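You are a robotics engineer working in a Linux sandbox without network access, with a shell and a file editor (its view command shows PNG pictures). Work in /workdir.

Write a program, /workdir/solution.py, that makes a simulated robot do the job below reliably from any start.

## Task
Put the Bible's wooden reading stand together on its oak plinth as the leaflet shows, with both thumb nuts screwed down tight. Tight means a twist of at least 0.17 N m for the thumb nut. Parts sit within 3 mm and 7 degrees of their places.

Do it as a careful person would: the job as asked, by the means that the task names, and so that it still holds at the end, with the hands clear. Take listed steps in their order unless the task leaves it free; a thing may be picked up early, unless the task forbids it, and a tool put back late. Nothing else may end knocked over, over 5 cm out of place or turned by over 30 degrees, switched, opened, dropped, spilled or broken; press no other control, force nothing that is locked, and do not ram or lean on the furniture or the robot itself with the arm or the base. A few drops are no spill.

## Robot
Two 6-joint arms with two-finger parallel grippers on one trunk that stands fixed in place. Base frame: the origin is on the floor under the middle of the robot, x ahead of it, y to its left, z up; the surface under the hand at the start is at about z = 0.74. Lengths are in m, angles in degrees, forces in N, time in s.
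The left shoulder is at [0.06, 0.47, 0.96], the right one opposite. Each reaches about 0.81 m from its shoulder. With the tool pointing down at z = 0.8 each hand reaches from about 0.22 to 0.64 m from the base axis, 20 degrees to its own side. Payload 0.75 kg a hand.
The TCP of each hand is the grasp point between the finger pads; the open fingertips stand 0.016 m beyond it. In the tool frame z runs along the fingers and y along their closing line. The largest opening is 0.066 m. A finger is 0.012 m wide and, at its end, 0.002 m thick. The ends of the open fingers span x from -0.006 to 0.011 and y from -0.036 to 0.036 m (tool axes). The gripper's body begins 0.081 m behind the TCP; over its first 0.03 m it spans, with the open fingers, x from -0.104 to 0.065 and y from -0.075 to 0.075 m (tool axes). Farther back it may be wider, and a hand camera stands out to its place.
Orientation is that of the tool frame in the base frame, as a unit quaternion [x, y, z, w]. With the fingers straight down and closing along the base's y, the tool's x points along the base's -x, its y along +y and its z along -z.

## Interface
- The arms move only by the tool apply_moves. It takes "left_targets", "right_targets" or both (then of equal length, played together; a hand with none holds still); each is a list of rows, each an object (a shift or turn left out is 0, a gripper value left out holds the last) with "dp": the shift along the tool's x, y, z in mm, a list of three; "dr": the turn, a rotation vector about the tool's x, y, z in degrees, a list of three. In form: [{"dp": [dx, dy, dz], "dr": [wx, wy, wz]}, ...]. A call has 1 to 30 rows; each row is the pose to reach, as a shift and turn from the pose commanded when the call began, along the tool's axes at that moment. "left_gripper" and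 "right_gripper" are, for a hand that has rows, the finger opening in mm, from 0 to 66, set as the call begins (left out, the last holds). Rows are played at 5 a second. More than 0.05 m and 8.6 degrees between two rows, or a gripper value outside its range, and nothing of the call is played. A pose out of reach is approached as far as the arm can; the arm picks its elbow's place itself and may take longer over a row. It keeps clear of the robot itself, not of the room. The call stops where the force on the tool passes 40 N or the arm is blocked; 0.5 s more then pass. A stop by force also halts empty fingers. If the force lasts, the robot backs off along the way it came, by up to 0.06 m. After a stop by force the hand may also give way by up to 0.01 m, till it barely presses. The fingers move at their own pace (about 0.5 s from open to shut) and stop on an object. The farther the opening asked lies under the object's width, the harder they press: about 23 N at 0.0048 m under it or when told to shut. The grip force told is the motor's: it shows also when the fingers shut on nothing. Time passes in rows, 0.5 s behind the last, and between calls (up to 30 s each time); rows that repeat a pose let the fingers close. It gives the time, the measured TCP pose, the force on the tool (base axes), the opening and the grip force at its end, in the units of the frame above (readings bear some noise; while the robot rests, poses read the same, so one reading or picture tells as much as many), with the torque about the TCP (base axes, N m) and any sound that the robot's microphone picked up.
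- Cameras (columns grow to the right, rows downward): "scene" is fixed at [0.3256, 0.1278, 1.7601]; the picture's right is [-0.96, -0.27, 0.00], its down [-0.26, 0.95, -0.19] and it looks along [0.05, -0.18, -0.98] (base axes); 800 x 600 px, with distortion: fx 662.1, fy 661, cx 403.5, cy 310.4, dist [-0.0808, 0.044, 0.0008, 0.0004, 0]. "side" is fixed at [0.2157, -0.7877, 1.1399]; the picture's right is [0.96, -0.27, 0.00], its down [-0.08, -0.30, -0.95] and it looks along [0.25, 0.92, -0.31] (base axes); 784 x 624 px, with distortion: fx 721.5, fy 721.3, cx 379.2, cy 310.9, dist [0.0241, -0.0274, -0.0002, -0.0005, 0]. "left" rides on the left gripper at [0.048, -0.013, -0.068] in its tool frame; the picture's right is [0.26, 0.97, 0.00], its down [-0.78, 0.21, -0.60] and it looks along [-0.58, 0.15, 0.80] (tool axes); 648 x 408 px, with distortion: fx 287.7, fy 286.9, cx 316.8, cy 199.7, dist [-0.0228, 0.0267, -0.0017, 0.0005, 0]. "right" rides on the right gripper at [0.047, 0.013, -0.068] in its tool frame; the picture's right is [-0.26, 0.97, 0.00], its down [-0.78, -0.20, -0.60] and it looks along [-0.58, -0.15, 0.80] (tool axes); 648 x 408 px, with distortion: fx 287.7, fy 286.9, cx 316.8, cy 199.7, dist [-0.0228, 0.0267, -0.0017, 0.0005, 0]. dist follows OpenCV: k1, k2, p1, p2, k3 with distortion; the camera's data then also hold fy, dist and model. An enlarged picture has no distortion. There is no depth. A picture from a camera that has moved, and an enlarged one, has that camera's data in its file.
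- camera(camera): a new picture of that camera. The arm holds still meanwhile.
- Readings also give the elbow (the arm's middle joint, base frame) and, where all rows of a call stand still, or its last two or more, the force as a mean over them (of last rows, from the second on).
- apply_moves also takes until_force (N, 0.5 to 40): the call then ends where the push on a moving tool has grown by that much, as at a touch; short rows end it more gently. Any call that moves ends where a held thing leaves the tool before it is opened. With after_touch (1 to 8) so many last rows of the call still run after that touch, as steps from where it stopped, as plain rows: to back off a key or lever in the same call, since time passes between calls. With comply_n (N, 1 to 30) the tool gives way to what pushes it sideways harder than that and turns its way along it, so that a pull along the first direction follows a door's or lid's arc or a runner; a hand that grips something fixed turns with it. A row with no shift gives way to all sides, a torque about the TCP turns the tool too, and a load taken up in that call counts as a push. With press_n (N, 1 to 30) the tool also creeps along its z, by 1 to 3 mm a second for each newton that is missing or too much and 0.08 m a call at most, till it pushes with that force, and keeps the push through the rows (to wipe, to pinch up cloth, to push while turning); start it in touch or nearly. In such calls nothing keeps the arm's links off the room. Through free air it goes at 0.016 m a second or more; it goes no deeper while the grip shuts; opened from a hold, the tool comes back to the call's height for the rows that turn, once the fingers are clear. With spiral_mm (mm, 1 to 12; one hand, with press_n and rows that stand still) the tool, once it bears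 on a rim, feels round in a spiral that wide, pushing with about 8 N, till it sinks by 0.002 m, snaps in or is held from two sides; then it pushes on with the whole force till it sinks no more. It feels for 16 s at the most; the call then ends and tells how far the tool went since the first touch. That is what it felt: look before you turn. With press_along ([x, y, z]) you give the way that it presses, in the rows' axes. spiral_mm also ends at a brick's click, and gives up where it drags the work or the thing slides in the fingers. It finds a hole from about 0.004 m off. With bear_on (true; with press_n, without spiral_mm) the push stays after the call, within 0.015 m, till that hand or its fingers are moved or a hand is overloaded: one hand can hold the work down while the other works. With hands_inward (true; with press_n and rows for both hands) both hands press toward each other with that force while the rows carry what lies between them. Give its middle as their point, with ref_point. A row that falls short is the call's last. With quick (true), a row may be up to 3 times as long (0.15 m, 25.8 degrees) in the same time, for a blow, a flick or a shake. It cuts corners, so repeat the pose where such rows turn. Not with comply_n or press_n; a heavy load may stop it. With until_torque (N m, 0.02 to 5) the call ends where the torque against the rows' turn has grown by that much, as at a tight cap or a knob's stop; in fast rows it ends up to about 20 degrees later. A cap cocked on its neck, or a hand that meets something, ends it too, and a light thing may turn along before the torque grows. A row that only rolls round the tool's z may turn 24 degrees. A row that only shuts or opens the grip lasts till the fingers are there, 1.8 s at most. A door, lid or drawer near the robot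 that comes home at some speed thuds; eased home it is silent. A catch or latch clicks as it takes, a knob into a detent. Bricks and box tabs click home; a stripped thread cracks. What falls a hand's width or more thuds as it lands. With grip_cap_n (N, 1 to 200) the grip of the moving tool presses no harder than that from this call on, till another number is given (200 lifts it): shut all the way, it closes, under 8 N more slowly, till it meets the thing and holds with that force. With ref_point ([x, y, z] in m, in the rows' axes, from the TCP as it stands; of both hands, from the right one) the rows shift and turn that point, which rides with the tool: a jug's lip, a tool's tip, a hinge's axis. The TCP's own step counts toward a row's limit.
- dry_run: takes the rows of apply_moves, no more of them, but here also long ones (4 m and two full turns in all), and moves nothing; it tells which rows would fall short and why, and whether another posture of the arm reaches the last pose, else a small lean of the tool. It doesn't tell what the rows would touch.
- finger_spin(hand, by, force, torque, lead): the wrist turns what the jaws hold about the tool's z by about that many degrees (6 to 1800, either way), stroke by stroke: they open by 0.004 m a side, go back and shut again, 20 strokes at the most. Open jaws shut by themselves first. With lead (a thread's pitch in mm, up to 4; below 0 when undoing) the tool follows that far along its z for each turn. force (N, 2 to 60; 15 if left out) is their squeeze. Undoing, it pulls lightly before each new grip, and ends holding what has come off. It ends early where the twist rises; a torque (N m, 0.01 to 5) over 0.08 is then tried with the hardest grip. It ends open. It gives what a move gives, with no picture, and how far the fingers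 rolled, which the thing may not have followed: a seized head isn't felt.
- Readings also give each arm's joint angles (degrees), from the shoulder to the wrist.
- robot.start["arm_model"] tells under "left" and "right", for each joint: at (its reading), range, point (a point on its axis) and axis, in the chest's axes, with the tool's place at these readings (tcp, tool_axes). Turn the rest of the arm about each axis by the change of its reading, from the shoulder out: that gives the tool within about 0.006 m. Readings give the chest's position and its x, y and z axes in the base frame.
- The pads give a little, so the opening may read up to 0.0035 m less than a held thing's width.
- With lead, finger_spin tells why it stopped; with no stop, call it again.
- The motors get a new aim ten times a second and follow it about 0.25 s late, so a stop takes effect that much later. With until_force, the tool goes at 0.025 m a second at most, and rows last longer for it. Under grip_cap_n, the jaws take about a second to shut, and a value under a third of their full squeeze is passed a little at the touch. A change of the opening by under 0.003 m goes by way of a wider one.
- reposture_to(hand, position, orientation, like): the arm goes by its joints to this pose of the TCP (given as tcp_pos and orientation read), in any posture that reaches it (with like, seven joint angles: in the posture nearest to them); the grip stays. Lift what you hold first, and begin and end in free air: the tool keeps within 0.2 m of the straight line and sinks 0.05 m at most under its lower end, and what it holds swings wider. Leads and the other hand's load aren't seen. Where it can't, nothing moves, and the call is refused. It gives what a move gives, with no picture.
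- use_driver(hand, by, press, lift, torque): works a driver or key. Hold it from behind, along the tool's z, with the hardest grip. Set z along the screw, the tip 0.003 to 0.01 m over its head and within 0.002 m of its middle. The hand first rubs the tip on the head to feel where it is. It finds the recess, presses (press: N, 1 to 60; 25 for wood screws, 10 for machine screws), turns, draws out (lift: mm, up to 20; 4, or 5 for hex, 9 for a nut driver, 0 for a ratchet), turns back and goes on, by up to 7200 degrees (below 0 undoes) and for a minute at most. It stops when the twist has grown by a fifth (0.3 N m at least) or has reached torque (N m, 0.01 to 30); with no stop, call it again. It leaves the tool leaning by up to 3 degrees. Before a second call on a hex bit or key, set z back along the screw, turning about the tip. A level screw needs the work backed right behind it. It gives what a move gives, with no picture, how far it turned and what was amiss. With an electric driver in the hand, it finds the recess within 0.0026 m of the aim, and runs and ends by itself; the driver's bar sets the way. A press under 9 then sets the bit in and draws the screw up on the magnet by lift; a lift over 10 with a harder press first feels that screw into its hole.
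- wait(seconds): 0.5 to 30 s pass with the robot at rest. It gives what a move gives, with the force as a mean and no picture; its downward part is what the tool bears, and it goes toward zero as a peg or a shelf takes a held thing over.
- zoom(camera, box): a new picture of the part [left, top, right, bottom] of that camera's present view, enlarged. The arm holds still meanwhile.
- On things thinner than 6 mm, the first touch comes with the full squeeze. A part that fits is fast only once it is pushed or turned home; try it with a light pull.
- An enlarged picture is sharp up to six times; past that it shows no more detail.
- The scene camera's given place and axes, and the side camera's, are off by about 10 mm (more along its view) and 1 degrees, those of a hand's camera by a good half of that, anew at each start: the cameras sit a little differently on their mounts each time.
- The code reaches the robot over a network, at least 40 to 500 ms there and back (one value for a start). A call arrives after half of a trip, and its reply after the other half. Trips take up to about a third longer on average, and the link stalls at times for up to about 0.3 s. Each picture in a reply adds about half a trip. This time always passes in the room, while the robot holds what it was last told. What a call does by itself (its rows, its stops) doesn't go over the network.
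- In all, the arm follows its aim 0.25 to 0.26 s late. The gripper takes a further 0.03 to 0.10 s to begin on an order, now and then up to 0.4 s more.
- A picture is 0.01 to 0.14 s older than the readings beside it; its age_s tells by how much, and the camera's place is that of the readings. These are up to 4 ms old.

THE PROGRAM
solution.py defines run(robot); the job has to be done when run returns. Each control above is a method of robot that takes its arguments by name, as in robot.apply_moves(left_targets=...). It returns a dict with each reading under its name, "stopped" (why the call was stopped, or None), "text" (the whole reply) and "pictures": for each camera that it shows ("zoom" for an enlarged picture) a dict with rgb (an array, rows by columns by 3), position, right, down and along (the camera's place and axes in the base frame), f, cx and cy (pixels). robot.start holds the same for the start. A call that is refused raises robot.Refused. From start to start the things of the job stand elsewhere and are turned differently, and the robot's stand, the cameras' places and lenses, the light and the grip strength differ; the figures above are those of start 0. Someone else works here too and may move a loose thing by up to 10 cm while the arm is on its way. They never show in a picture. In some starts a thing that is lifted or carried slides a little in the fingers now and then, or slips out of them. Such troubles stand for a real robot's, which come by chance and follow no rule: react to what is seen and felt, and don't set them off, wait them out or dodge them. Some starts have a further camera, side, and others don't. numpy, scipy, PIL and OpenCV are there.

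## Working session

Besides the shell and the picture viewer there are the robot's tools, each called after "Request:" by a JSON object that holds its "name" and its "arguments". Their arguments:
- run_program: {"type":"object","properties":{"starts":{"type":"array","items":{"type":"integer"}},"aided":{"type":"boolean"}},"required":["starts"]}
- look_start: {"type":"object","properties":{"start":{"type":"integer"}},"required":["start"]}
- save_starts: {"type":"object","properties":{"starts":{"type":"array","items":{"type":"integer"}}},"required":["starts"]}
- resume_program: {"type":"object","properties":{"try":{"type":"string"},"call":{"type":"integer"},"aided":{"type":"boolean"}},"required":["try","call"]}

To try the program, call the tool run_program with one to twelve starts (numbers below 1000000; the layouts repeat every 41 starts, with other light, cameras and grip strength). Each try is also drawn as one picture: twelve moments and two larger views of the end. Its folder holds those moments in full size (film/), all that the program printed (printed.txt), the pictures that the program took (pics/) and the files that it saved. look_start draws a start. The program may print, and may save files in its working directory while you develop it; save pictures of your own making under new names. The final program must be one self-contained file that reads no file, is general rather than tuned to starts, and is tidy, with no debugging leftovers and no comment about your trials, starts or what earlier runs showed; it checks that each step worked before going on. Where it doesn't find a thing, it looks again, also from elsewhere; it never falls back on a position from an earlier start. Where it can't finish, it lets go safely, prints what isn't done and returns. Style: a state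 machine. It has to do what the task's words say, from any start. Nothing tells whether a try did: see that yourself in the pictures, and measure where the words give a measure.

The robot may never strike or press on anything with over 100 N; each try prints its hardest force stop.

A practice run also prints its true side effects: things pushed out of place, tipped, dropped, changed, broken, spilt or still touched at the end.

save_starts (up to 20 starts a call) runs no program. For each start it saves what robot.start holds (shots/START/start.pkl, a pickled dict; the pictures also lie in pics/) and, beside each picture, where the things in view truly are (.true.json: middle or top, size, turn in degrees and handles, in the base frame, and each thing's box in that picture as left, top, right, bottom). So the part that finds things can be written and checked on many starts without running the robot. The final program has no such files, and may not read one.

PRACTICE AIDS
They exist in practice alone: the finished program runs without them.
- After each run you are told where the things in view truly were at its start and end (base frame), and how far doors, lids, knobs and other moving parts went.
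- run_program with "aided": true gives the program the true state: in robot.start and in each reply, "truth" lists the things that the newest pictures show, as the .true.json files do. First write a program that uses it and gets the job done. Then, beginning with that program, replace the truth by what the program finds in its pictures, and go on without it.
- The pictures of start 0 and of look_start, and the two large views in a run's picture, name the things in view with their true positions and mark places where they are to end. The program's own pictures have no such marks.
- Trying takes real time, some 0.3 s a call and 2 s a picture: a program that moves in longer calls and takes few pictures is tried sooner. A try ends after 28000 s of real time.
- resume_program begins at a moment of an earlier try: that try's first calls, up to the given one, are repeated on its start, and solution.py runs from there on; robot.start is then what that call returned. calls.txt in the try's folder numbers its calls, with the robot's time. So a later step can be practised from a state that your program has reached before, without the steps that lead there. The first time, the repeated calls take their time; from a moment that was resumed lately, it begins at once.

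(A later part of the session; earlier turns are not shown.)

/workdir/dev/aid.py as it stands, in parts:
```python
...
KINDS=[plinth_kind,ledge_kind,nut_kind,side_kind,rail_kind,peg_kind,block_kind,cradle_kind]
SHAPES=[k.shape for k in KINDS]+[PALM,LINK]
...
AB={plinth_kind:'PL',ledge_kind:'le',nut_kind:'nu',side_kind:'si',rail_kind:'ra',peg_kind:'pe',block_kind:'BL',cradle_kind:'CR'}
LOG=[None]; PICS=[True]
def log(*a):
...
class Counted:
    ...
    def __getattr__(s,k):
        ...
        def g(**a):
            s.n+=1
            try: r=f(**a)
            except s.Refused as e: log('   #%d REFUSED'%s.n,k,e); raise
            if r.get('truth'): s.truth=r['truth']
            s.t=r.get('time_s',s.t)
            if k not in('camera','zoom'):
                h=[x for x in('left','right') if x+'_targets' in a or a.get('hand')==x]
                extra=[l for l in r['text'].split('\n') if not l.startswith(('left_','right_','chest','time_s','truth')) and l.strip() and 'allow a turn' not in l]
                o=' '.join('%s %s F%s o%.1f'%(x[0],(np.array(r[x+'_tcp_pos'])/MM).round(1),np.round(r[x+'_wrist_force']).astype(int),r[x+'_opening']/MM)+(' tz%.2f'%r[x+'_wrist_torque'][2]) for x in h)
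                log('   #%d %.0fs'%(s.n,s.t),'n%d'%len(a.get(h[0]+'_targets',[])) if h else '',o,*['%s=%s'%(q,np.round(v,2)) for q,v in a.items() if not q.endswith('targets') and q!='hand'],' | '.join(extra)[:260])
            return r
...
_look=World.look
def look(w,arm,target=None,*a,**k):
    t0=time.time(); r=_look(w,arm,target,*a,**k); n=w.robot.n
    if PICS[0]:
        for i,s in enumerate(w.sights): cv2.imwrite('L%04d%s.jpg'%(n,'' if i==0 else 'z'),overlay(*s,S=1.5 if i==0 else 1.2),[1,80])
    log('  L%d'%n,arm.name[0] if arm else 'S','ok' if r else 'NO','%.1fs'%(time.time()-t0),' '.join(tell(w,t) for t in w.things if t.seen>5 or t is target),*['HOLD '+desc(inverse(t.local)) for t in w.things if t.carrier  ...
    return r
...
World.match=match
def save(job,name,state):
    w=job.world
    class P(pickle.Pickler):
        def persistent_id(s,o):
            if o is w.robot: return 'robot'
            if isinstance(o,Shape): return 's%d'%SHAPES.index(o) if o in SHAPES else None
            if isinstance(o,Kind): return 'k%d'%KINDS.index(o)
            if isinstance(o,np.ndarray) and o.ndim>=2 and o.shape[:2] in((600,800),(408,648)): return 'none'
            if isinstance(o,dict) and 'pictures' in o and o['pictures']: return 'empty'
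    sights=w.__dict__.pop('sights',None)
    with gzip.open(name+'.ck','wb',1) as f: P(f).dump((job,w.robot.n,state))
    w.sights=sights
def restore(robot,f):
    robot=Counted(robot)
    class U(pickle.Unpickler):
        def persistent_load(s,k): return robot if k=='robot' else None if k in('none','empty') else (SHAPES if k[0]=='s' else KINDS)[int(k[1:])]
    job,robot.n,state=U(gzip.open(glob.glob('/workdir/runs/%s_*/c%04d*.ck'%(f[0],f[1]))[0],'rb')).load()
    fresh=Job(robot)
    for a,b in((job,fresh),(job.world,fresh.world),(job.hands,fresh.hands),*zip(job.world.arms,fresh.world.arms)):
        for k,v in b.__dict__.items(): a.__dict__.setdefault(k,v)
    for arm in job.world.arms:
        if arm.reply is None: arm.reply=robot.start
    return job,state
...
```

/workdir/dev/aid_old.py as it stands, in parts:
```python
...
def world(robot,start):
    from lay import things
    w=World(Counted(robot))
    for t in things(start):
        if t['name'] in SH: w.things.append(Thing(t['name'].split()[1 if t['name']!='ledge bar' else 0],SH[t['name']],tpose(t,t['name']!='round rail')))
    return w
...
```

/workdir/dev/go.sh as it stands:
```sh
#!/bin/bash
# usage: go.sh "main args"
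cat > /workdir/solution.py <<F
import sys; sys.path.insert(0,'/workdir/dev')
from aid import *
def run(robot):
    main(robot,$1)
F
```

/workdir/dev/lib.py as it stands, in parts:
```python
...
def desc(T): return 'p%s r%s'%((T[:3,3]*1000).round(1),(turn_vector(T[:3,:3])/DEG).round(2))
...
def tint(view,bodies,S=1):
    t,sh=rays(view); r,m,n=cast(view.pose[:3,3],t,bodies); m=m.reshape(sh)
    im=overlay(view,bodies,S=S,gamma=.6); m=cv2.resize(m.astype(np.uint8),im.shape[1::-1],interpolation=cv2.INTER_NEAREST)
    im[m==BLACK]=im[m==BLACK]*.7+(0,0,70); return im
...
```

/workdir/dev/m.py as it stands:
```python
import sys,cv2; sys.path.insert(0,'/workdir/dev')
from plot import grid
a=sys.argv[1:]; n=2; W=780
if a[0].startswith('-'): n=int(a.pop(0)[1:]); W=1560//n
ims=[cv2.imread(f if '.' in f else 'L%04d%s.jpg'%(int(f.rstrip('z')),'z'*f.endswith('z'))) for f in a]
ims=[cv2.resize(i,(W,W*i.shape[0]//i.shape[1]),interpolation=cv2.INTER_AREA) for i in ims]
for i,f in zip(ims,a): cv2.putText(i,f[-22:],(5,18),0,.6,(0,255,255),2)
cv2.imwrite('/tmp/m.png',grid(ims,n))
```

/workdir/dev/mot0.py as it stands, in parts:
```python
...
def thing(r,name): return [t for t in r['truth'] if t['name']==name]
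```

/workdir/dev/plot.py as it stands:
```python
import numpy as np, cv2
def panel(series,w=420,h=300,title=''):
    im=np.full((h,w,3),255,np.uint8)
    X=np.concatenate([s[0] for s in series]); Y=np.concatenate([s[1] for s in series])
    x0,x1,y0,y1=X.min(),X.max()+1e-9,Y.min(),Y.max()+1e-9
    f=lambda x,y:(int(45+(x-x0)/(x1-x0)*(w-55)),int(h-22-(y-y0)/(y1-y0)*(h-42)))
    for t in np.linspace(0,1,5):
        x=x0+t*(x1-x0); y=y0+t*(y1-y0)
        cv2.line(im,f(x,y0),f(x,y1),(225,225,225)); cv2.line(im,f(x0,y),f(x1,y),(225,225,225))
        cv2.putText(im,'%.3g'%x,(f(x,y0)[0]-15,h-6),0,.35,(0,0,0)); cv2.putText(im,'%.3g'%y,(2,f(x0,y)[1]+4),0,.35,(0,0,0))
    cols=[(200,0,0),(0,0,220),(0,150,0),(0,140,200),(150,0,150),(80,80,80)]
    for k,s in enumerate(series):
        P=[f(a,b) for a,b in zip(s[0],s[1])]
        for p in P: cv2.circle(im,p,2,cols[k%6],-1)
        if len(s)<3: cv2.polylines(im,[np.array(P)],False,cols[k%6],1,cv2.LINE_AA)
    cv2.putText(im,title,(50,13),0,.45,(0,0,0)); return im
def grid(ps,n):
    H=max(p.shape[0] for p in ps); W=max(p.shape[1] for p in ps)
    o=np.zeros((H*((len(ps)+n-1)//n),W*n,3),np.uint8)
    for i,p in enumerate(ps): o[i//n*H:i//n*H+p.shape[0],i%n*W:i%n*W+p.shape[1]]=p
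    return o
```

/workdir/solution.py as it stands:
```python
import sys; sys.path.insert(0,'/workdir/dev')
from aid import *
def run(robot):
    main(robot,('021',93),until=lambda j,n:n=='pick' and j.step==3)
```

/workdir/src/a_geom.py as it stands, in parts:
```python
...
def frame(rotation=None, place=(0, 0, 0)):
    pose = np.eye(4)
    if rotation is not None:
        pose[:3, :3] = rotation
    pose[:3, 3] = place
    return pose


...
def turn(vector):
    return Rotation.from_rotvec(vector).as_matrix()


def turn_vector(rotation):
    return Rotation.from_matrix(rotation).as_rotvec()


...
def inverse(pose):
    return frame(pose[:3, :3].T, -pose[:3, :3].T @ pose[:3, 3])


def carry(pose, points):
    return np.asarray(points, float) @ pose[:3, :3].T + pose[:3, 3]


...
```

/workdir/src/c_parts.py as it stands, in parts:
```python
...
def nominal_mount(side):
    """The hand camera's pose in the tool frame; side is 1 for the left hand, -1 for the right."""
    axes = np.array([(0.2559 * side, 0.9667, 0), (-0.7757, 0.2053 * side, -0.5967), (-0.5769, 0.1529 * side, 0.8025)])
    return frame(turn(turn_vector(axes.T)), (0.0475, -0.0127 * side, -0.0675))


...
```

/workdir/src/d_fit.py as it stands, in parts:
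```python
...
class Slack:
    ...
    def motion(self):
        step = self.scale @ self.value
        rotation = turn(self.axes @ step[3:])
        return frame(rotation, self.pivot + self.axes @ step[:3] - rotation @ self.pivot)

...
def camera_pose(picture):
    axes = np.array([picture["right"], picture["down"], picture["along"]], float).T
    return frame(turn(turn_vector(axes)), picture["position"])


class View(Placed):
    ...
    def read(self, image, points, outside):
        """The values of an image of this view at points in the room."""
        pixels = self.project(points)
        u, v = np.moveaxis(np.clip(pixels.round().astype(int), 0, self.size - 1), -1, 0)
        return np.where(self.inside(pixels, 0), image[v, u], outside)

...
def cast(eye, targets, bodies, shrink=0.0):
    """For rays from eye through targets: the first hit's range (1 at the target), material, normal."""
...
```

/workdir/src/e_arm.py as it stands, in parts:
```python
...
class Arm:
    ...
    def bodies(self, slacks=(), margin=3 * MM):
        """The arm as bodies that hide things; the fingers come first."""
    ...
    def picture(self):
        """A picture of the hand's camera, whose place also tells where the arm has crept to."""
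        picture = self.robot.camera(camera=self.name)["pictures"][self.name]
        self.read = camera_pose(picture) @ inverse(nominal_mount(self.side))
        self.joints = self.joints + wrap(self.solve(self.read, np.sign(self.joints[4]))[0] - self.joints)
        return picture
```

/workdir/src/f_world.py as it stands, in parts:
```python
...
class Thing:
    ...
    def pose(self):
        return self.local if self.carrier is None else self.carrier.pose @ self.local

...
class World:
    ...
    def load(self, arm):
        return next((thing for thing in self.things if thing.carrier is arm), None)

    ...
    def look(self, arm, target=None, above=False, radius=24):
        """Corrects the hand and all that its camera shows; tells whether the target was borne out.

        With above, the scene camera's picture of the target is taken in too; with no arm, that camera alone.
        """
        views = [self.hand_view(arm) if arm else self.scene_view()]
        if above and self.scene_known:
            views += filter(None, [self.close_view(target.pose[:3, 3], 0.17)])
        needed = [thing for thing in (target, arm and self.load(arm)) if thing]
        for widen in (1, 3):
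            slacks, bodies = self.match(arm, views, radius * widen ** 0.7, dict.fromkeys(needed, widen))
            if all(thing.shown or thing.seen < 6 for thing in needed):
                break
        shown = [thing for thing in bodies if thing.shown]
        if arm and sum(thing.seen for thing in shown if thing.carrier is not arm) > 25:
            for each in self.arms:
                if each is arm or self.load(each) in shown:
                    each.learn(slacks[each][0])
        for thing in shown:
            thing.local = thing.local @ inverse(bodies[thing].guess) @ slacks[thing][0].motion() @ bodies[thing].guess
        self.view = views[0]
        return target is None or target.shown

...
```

```bash
cd /workdir/runs/022*; cut -c1-250 log.txt; python3 /workdir/dev/m.py $(ls L*.jpg | tail -8)
```

```text
== #93 130s/0s make_way 
== #93 130s/0s choose 
== #93 130s/0s route le
== #93 130s/0s pick le r[-3 0 10 t0 c0.0]
   #94 133s n5 r [ 400.4 -442.5  824.2] F[11  2 -4] o56.4 tz0.07 right_gripper=56.0 
  L95 r ok 0.9s PL74:0.86/1.0(9 2 -0) le177:0.93/0.9(10 -0 0) nu64:0.89/1.0(10 -2 1)
   #96 136s n7 r [ 397.2 -440.4  780.6] F[ 2 -1  5] o56.4 tz-0.08 
  L97 r ok 0.7s PL28:0.90/0.9(9 3 -0) le174:0.91/1.0(10 0 -0) nu74:0.86/1.0(10 -2 1)
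   #98 137s n3 r [ 396.9 -440.4  767.6] F[ 3 -1  4] o56.4 tz-0.06 
   #99 138s n2 r [ 396.5 -439.3  761.9] F[2 0 5] o56.4 tz-0.10 
   #100 139s n2 r [ 395.9 -438.3  759. ] F[ 3 -1  4] o56.4 tz-0.02 
   #101 140s n2 r [ 395.4 -438.3  758.7] F[-2  0  3] o37.3 tz0.01 right_gripper=0.0 
   #102 143s n10 r [ 393.5 -439.   798.5] F[ -2   0 -10] o37.3 tz0.09 
  L103 r ok 0.7s PL50:0.93/1.0(9 3 -0) le145:0.81/0.9(10 0 1) nu72:0.89/1.0(10 -2 1) HOLD p[ 0.1  0.1 18.8] r[   0.32 -179.95    0.88]
== #103 143s/8s route le
== #103 143s/8s insert le
   #104 149s n22 r [ 354.8 -219.4  818.8] F[-4 -4  2] o37.3 tz-0.06 
  L106 r ok 2.0s PL322:0.94/1.0(7 1 -0) le234:0.78/0.8(6 0 -1) HOLD p[ 0.   0.1 18.4] r[ -0.3  179.95  -1.13]
   #107 151s n2 r [ 354.9 -218.6  810.9] F[3 2 3] o37.3 tz0.01 
  L109 r ok 1.6s PL322:0.94/1.0(7 1 -0) le235:0.72/0.8(7 0 -2) HOLD p[-0.3  0.4 19.2] r[  -0.02 -179.75    1.02]
   #110 152s n2 r [ 354.5 -217.7  809.2] F[ 6  7 -2] o37.3 tz-0.06 
   #111 154s n2 r [ 352.  -219.3  806.6] F[ 7  7 -3] o37.3 tz-0.05 
   #112 154s n2 r [ 351.7 -220.3  805.2] F[-6 -6  2] o37.3 tz0.07 
   #113 156s n2 r [ 352.1 -219.9  804.2] F[-8 -7  2] o37.3 tz0.01 
   #114 157s n2 r [ 352.5 -218.8  804.4] F[-4 -4 -1] o37.3 tz0.05 
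   #115 158s n4 r [ 354.3 -217.5  801.2] F[0 1 8] o37.3 tz-0.11 
   #116 160s n4 r [ 354.  -217.6  799.3] F[-3 -3 20] o37.3 tz0.01 
   #117 161s n2 r [ 353.6 -217.9  799.1] F[1 1 3] o37.3 tz0.09 
   #118 180s n2 r [ 353.4 -218.1  774.6] F[ 0  4 10] o37.3 tz-0.05 press_n=7 spiral_mm=3.5 press_along=[-0.01  0.01  1.  ] the right tool went since the first touch: [0.0002, 0.0001, -0.0013]
  L119 r ok 1.0s PL36:0.70/1.0(7 1 -0) le142:0.52/0.6(6 -1 -1) HOLD p[-1.   0.5 16.8] r[  -0.21 -179.93    1.75]
   #120 181s n2 r [ 354.2 -217.2  774.6] F[-1  0  5] o56.1 tz-0.07 right_gripper=56.0 
   #121 184s n9 r [ 357.2 -224.4  818.6] F[-1 -1 -8] o56.4 tz0.06 
  L123 r ok 1.6s PL395:0.91/1.0(7 1 -0) le269:0.68/0.8(7 -0 -2) nu75:0.79/1.0(8 -1 1)
== #123 184s/39s check le
== #123 184s/39s choose le
== #123 184s/39s route nu
== #123 184s/39s pick nu r[-3 0 12 t0 c0.2]
   #124 187s n9 r [287.2  -0.7 813. ] F[ -8 -15   2] o42.2 tz-0.01 right_gripper=42.0 
  L125 r ok 0.9s PL218:0.83/1.0(6 1 -0) ra60:0.87/0.7(5 2 -0) ra17:0.84/0.6(4 3 0) le123:0.90/0.8(6 -0 -1) nu59:0.82/1.0(5 2 0)
   #126 189s n4 r [286.7   1.3 775.5] F[-3 -7  4] o42.2 tz-0.01 
  L127 r ok 1.0s PL131:0.74/0.9(7 -1 -0) ra15:0.76/0.4(5 2 -0) ra22:0.82/0.5(4 3 0) le43:0.89/0.9(7 -2 -1) nu67:0.86/1.0(5 2 0)
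   #128 191s n2 r [285.5   3.5 766.5] F[-1 -3  3] o42.2 tz0.04 
   #129 192s n2 r [284.5   2.8 762.5] F[ -6 -14   3] o42.2 tz-0.02 
   #130 193s n2 r [284.4   4.5 760.5] F[-3 -6  4] o42.2 tz-0.06 
   #131 194s n2 r [283.9   4.8 760.4] F[-5 -9  3] o23.4 tz0.05 right_gripper=0.0 
   #132 196s n5 r [283.8   4.4 777.4] F[ 2  6 -8] o23.4 tz0.04 
  L133 r ok 0.9s PL45:0.74/0.8(6 2 -0) ra22:0.74/0.4(5 2 -0) ra34:0.80/0.7(4 3 0) nu38:0.91/1.0(6 -1 -1) HOLD p[-0.4  0.2 20.8] r[   0.04 -178.82   -0.18]
== #133 196s/46s route nu
== #133 196s/46s insert nu
   #134 197s n2 r [283.5   3.2 785.1] F[ 1  2 -8] o23.4 tz0.08 
   #135 200s n11 r [ 344.7 -115.6  824.3] F[1 1 4] o23.4 tz-0.03 
  L136 r NO 1.1s PL5:0.72/0.9(6 2 -0) nu36:0.90/1.0(8 -0 -0) HOLD p[-0.3  0.2 20.5] r[   0.04 -178.89   -0.22]
!! #136 TROUBLE the right camera does not show the plinth where it should be
== #136 200s/50s recover nu
== #136 200s/50s give_up nu
== #136 200s/50s report nu
```

View /tmp/m.png

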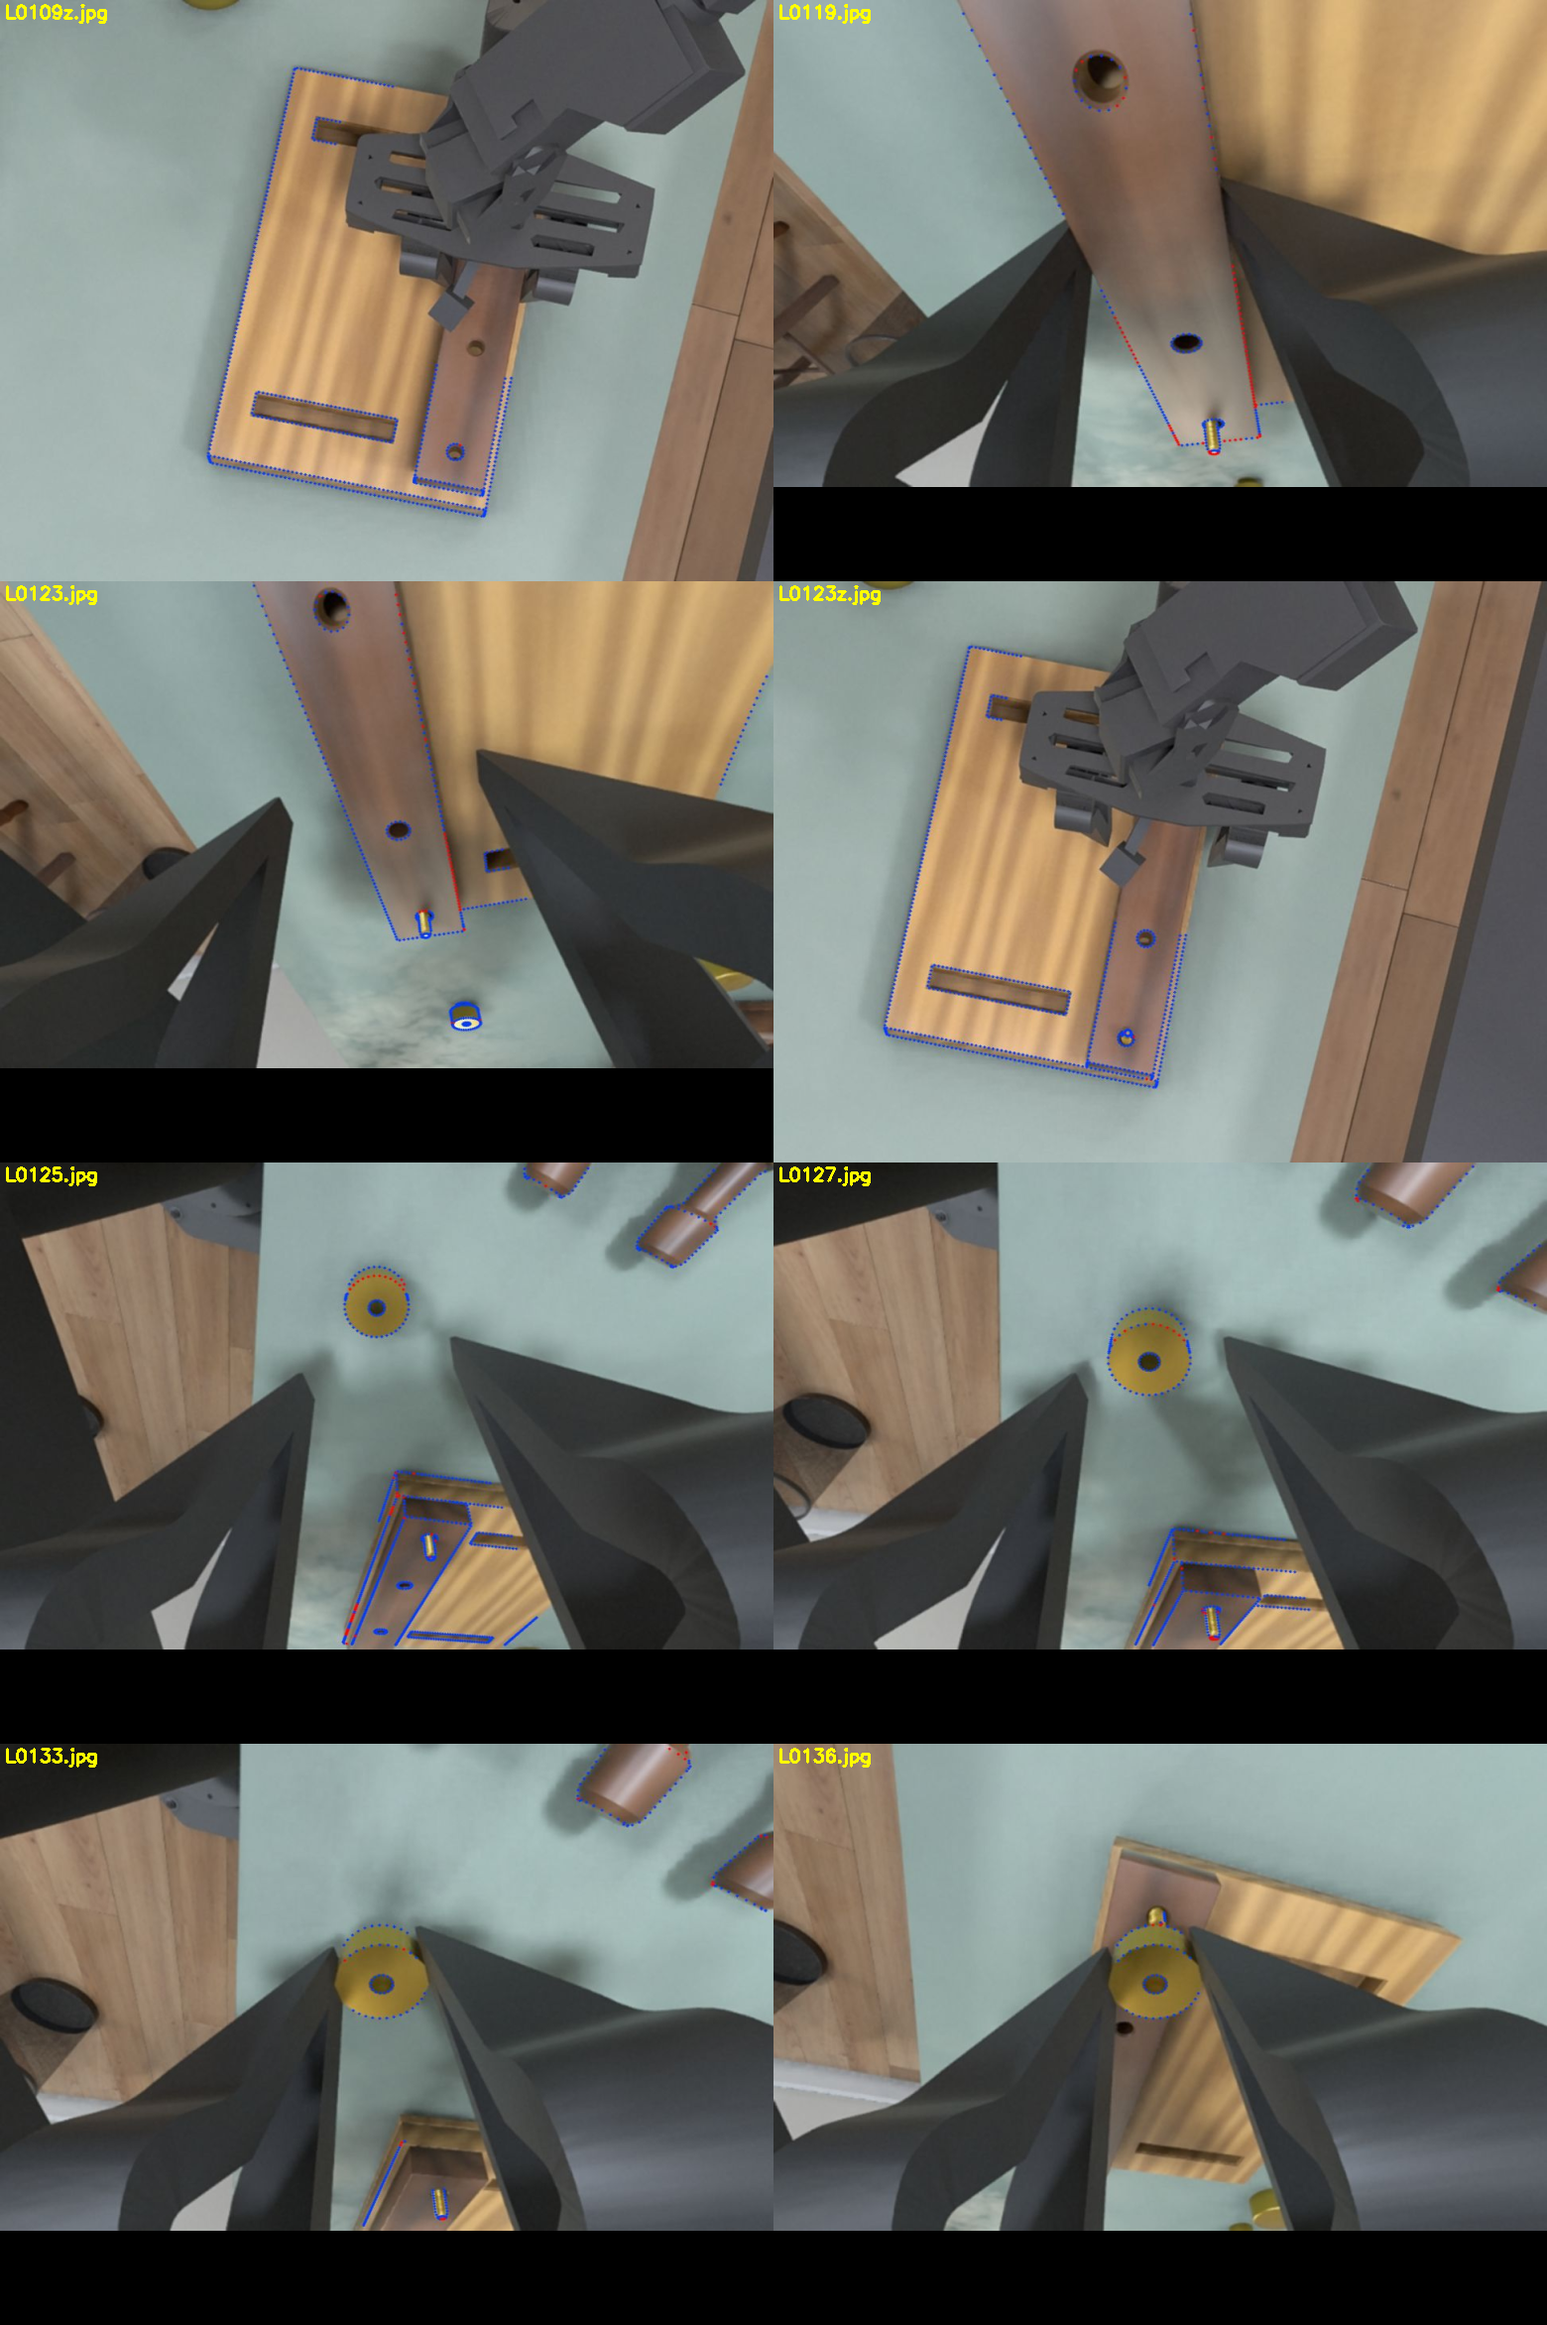

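```bash
cd /workdir; python3 - <<'E'
p='dev/aid.py'; s=open(p).read()
s=s.replace('''            if r.get('truth'): s.truth=r['truth']
''','''            if r.get('truth'): s.truth=r['truth']
            if k in('camera','zoom'): SHOTS.append(r['pictures'])
''')
s=s.replace("LOG=[None];","SHOTS=[]; LOG=[None];")
s=s.replace('''    t0=time.time(); r=_look(w,arm,target,*a,**k); n=w.robot.n
''','''    SHOTS.clear(); before=dumps(w,(w,arm,target,a,k),True) if PICS[0] else None
    t0=time.time(); r=_look(w,arm,target,*a,**k); n=w.robot.n
    if PICS[0]: pickle.dump((before,[{c:dict(p,rgb=cv2.imencode('.png',p['rgb'],[16,1])[1]) for c,p in x.items()} for x in SHOTS],w.robot.truth),open('K%04d.pk'%n,'wb'))
''')
a=s.index('def save(job'); b=s.index('    fresh=Job(robot)')
s=s[:a]+'''def dumps(w,what,slim=False):
    class P(pickle.Pickler):
        def persistent_id(s,o):
            if o is w.robot: return 'robot'
            if isinstance(o,Shape): return 's%d'%SHAPES.index(o) if o in SHAPES else None
            if isinstance(o,Kind): return 'k%d'%KINDS.index(o)
            if isinstance(o,np.ndarray) and o.ndim>=2 and o.shape[:2] in((600,800),(408,648)): return 'none'
            if isinstance(o,dict) and 'pictures' in o and o['pictures']: return 'empty'
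            if slim and isinstance(o,Clutter): return 'none'
    sights=w.__dict__.pop('sights',None); f=io.BytesIO(); P(f).dump(what); w.sights=sights
    return gzip.compress(f.getvalue(),1)
def loads(robot,data):
    class U(pickle.Unpickler):
        def persistent_load(s,k): return robot if k=='robot' else None if k in('none','empty') else (SHAPES if k[0]=='s' else KINDS)[int(k[1:])]
    return U(io.BytesIO(gzip.decompress(data))).load()
def save(job,name,state): open(name+'.ck','wb').write(dumps(job.world,(job,job.world.robot.n,state)))
def relook(run,n,go=True):
    before,shots,tr=pickle.load(open(glob.glob('/workdir/runs/%s_*/K%04d.pk'%(run,n))[0],'rb'))
    class R:
        Refused=KeyError; truth=tr
        def camera(s,**k): return {'pictures':{c:dict(p,rgb=cv2.imdecode(p['rgb'],1)) for c,p in shots.pop(0).items()}}
        zoom=camera
    r=R(); r.n=n; w,arm,target,a,k=loads(r,before); PICS[0]=False; LOG[0]=sys.stdout
    if go: w.look(arm,target,*a,**k)
    return w,arm,target
def restore(robot,f):
    robot=Counted(robot)
    job,robot.n,state=loads(robot,open(glob.glob('/workdir/runs/%s_*/c%04d*.ck'%(f[0],f[1]))[0],'rb').read())
'''+s[b:]
open(p,'w').write(s)
E
cat > dev/rl.py <<'E'
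from aid import *
ims=[]
for n in sys.argv[2:]:
    w,arm,t=relook(sys.argv[1],int(n))
    for s in w.sights: ims.append(cv2.resize(tint(*s,S=1.2),(780,491)))
cv2.imwrite('/tmp/m.png',grid(ims,2))
E
dev/go.sh "('022',133),until=lambda j,n:n=='pick' and j.step==3"
```

```text
(no output)
```

Request:
{"name": "resume_program", "arguments": {"try": "022_start0", "call": 133, "aided": true}}

```text
start 0: the program ran to its end; ended at 201 s after 3 calls; force stops 0; side effects: st nut0 is still touched; picture: runs/023_start0/film.png
truly, at the start (base frame, m): oak plinth middle [0.511, -0.111, 0.762], turned -85.0 degrees; notched side middle [0.531, 0.181, 0.816], turned -82.0 degrees; page peg middle [0.493, 0.241, 0.775], turned -82.0 degrees; notched side middle [0.539, 0.121, 0.816], turned -82.0 degrees; page peg middle [0.549, 0.249, 0.775], turned -82.0 degrees; round rail middle [0.294, 0.161, 0.76], turned -101.0 degrees; round rail middle [0.341, 0.152, 0.76], turned -101.0 degrees; round rail middle [0.388, 0.143, 0.76], turned -101.0 degrees; ledge bar middle [0.362, -0.109, 0.747], turned -92.0 degrees; thumb nut middle [0.283, -0.003, 0.747], turned 46.0 degrees; thumb nut middle [0.276, -0.184, 0.747], turned 6.0 degrees; rail cradle middle [0.341, 0.152, 0.75], turned -101.0 degrees; parts block middle [0.529, 0.185, 0.749], turned -82.0 degrees; pillar middle [0.454, 0.359, 0.786], turned -90.0 degrees; wash basin middle [0.377, 0.359, 0.757], turned -90.0 degrees; pillar middle [0.498, 0.359, 0.786], turned -90.0 degrees
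truly, at the end (base frame, m): oak plinth middle [0.408, -0.22, 0.762], turned -86.0 degrees; notched side middle [0.531, 0.181, 0.816], turned -82.0 degrees; page peg middle [0.493, 0.241, 0.775], turned -82.0 degrees; notched side middle [0.539, 0.121, 0.816], turned -82.0 degrees; page peg middle [0.549, 0.249, 0.775], turned -82.0 degrees; round rail middle [0.294, 0.161, 0.76], turned -101.0 degrees; round rail middle [0.341, 0.152, 0.76], turned -101.0 degrees; round rail middle [0.388, 0.143, 0.76], turned -101.0 degrees; ledge bar middle [0.352, -0.223, 0.766], turned 94.0 degrees; thumb nut middle [0.343, -0.119, 0.812], turned 49.0 degrees; thumb nut middle [0.376, -0.504, 0.747], turned 7.0 degrees; bread table middle [0.34, 0.56, 0.758], turned -94.0 degrees; rail cradle middle [0.341, 0.152, 0.75], turned -101.0 degrees; lampstand middle [0.34, 0.49, 0.767], turned -84.0 degrees; basin foot middle [0.34, 0.425, 0.754], turned -90.0 degrees; tabernacle base middle [0.495, 0.587, 0.749], turned -90.0 degrees
#136 insert: Trouble: the right camera does not show the plinth where it should be
Not done: thumb nut, thumb nut, notched side, notched side, round rail, round rail, round rail, page peg, page peg (the right camera does not show the plinth where it should be).
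```

```bash
cd /workdir/dev; python3 - <<'E'
from aid import *
w,arm,t=relook('023',136)
v,B=w.sights[0]
print([(SHAPES.index(b.shape) if b.shape in SHAPES else 'f',b.measured,desc(b.pose)) for b in B])
pts=carry(B[0].pose,PLINTH.points); eye=v.pose[:3,3]; print(eye)
for b in B: print((cast(eye,pts,[b],.25*MM)[0]<1).mean())
E
```

```text
  L136 r NO 0.4s PL3:0.65/1.0(7 2 -0) nu36:0.88/1.0(7 -0 -1) HOLD p[-0.4  0.1 21.6] r[   0.04 -178.83   -0.26]
[(0, True, 'p[ 415.1 -217.8  740. ] r[  0.     0.   -86.11]'), (1, True, 'p[ 358.6 -221.9  757.9] r[  0.75  -0.94 -86.05]'), (2, True, 'p[ 350.  -119.   803.7] r[  0.43   0.01 -55.62]'), (2, False, 'p[ 384.1 -504.6  740. ] r[ 0.    0.   -0.04]'), ('f', False, 'p[ 318.8  581.6 1032.1] r[ -0.41 179.52   0.14]'), (8, False, 'p[ 318.8  581.6 1032.1] r[ -0.41 179.52   0.14]'), (9, False, 'p[ 58.5 463.7 959.1] r[-1.02 -2.73 89.96]'), (9, False, 'p[  45.8  457.9 1264.7] r[-119.86  -22.89 -106.39]'), ('f', False, 'p[ 349.8 -118.8  825.3] r[ -83.48 -158.37   -1.72]')]
[ 0.33  -0.069  0.895]
0.9731308411214953
0.06425233644859812
0.018691588785046728
0.0
0.0
0.0
0.0
0.0
0.5023364485981309
```

```bash
cd /workdir; python3 - <<'E'
p='src/f_world.py'; s=open(p).read()
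s=s.replace('''            thing.local = thing.local @ inverse(bodies[thing].guess) @ slacks[thing][0].motion() @ bodies[thing].guess
''','''            guess = bodies[thing].guess
            thing.local = rigid(thing.local @ inverse(guess) @ slacks[thing][0].motion() @ guess)
''')
open(p,'w').write(s)
p='src/a_geom.py'; s=open(p).read()
s=s.replace('''def carry(pose''','''def rigid(pose):
    """A pose freed of rounding errors."""
    return frame(turn(turn_vector(pose[:3, :3])), pose[:3, 3])


def carry(pose''')
open(p,'w').write(s)
p='src/d_fit.py'; s=open(p).read()
s=s.replace('''    return frame(turn(turn_vector(axes)), picture["position"])''','''    return rigid(frame(axes, picture["position"]))''')
open(p,'w').write(s)
p='src/c_parts.py'; s=open(p).read()
s=s.replace('''frame(turn(turn_vector(axes.T)), (0.0475, -0.0127 * side, -0.0675))''','''rigid(frame(axes.T, (0.0475, -0.0127 * side, -0.0675)))''')
open(p,'w').write(s)
E
dev/go.sh "('021',93),until=lambda j,n:n=='pick' and j.step==3"
```

```text
(no output)
```

Request:
{"name": "resume_program", "arguments": {"try": "021_start0", "call": 93, "aided": true}}

```text
start 0: the program ran to its end; ended at 147 s after 11 calls; force stops 0; side effects: none; picture: runs/024_start0/film.png
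truly, at the start (base frame, m): oak plinth middle [0.511, -0.111, 0.762], turned -85.0 degrees; notched side middle [0.531, 0.181, 0.816], turned -82.0 degrees; page peg middle [0.493, 0.241, 0.775], turned -82.0 degrees; notched side middle [0.539, 0.121, 0.816], turned -82.0 degrees; page peg middle [0.549, 0.249, 0.775], turned -82.0 degrees; round rail middle [0.294, 0.161, 0.76], turned -101.0 degrees; round rail middle [0.341, 0.152, 0.76], turned -101.0 degrees; round rail middle [0.388, 0.143, 0.76], turned -101.0 degrees; ledge bar middle [0.362, -0.109, 0.747], turned -92.0 degrees; thumb nut middle [0.283, -0.003, 0.747], turned 46.0 degrees; thumb nut middle [0.276, -0.184, 0.747], turned 6.0 degrees; rail cradle middle [0.341, 0.152, 0.75], turned -101.0 degrees; parts block middle [0.529, 0.185, 0.749], turned -82.0 degrees; pillar middle [0.454, 0.359, 0.786], turned -90.0 degrees; wash basin middle [0.377, 0.359, 0.757], turned -90.0 degrees; pillar middle [0.498, 0.359, 0.786], turned -90.0 degrees
truly, at the end (base frame, m): oak plinth middle [0.408, -0.22, 0.762], turned -86.0 degrees; notched side middle [0.531, 0.181, 0.816], turned -82.0 degrees; page peg middle [0.493, 0.241, 0.775], turned -82.0 degrees; notched side middle [0.539, 0.121, 0.816], turned -82.0 degrees; page peg middle [0.549, 0.249, 0.775], turned -82.0 degrees; round rail middle [0.294, 0.161, 0.76], turned -101.0 degrees; round rail middle [0.341, 0.152, 0.76], turned -101.0 degrees; round rail middle [0.388, 0.143, 0.76], turned -101.0 degrees; ledge bar middle [0.39, -0.433, 0.747], turned 174.0 degrees; thumb nut middle [0.283, -0.003, 0.747], turned 46.0 degrees; thumb nut middle [0.376, -0.504, 0.747], turned 7.0 degrees; tin lid middle [0.565, -0.39, 0.749], turned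 90.0 degrees; flask cap middle [0.565, -0.465, 0.748], turned 90.0 degrees; bread tin middle [0.655, -0.39, 0.755], turned -90.0 degrees; juice flask middle [0.655, -0.465, 0.779], turned -90.0 degrees; bread table middle [0.34, 0.56, 0.758], turned -94.0 degrees
#104 insert: Trouble: the ledge bar is no longer in the right hand
Not done: ledge bar, thumb nut, thumb nut, notched side, notched side, round rail, round rail, round rail, page peg, page peg (the ledge bar is no longer in the right hand).
```

```bash
cd /workdir/runs/024*; cut -c1-250 log.txt; python3 /workdir/dev/m.py L0097.jpg L0103.jpg
```

```text
== #93 130s/0s make_way 
== #93 130s/0s choose 
== #93 130s/0s route le
== #93 130s/1s pick le r[-3 0 10 t0 c0.0]
   #94 133s n5 r [ 400.5 -442.8  824.2] F[11  2 -4] o56.4 tz0.04 right_gripper=56.0 
  L95 r ok 1.0s PL74:0.86/1.0(9 2 0) le176:0.93/1.0(10 -0 0) nu64:0.90/1.0(10 -2 1)
   #96 136s n7 r [ 397.  -440.6  781. ] F[ 3 -1  5] o56.4 tz-0.08 
  L97 r ok 0.8s PL28:0.89/0.9(9 3 0) le174:0.91/0.9(10 0 0) nu74:0.86/1.0(10 -1 1)
   #98 137s n3 r [ 396.1 -439.7  766.5] F[ 1 -1  4] o56.4 tz-0.06 
   #99 138s n2 r [ 396.1 -439.5  762.7] F[ 1 -1  4] o56.4 tz-0.03 
   #100 140s n2 r [ 395.8 -438.2  758.8] F[ 1 -1  4] o56.4 tz-0.04 
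   #101 141s n2 r [ 394.5 -438.   757.6] F[-3 -1  4] o37.3 tz0.01 right_gripper=0.0 
   #102 144s n10 r [ 393.7 -439.4  797.9] F[ 0  0 -9] o37.3 tz0.11 
  L103 r ok 0.9s PL49:0.93/1.0(9 3 0) le146:0.84/0.9(9 -0 2) nu72:0.88/1.0(10 -2 1) HOLD p[-1.   0.1 17.8] r[   0.16 -179.2     1.01]
== #103 144s/8s route le
== #103 144s/8s insert le
   #104 147s n22 r [ 395.4 -393.3  833.8] F[5 1 1] o0.0 tz-0.08 stopped in row 8 (right hand): the held thing left the tool; the commanded pose is now the measured one
!! #104 TROUBLE the ledge bar is no longer in the right hand
== #104 147s/10s recover le
== #104 147s/10s give_up le
== #104 147s/10s report le
```

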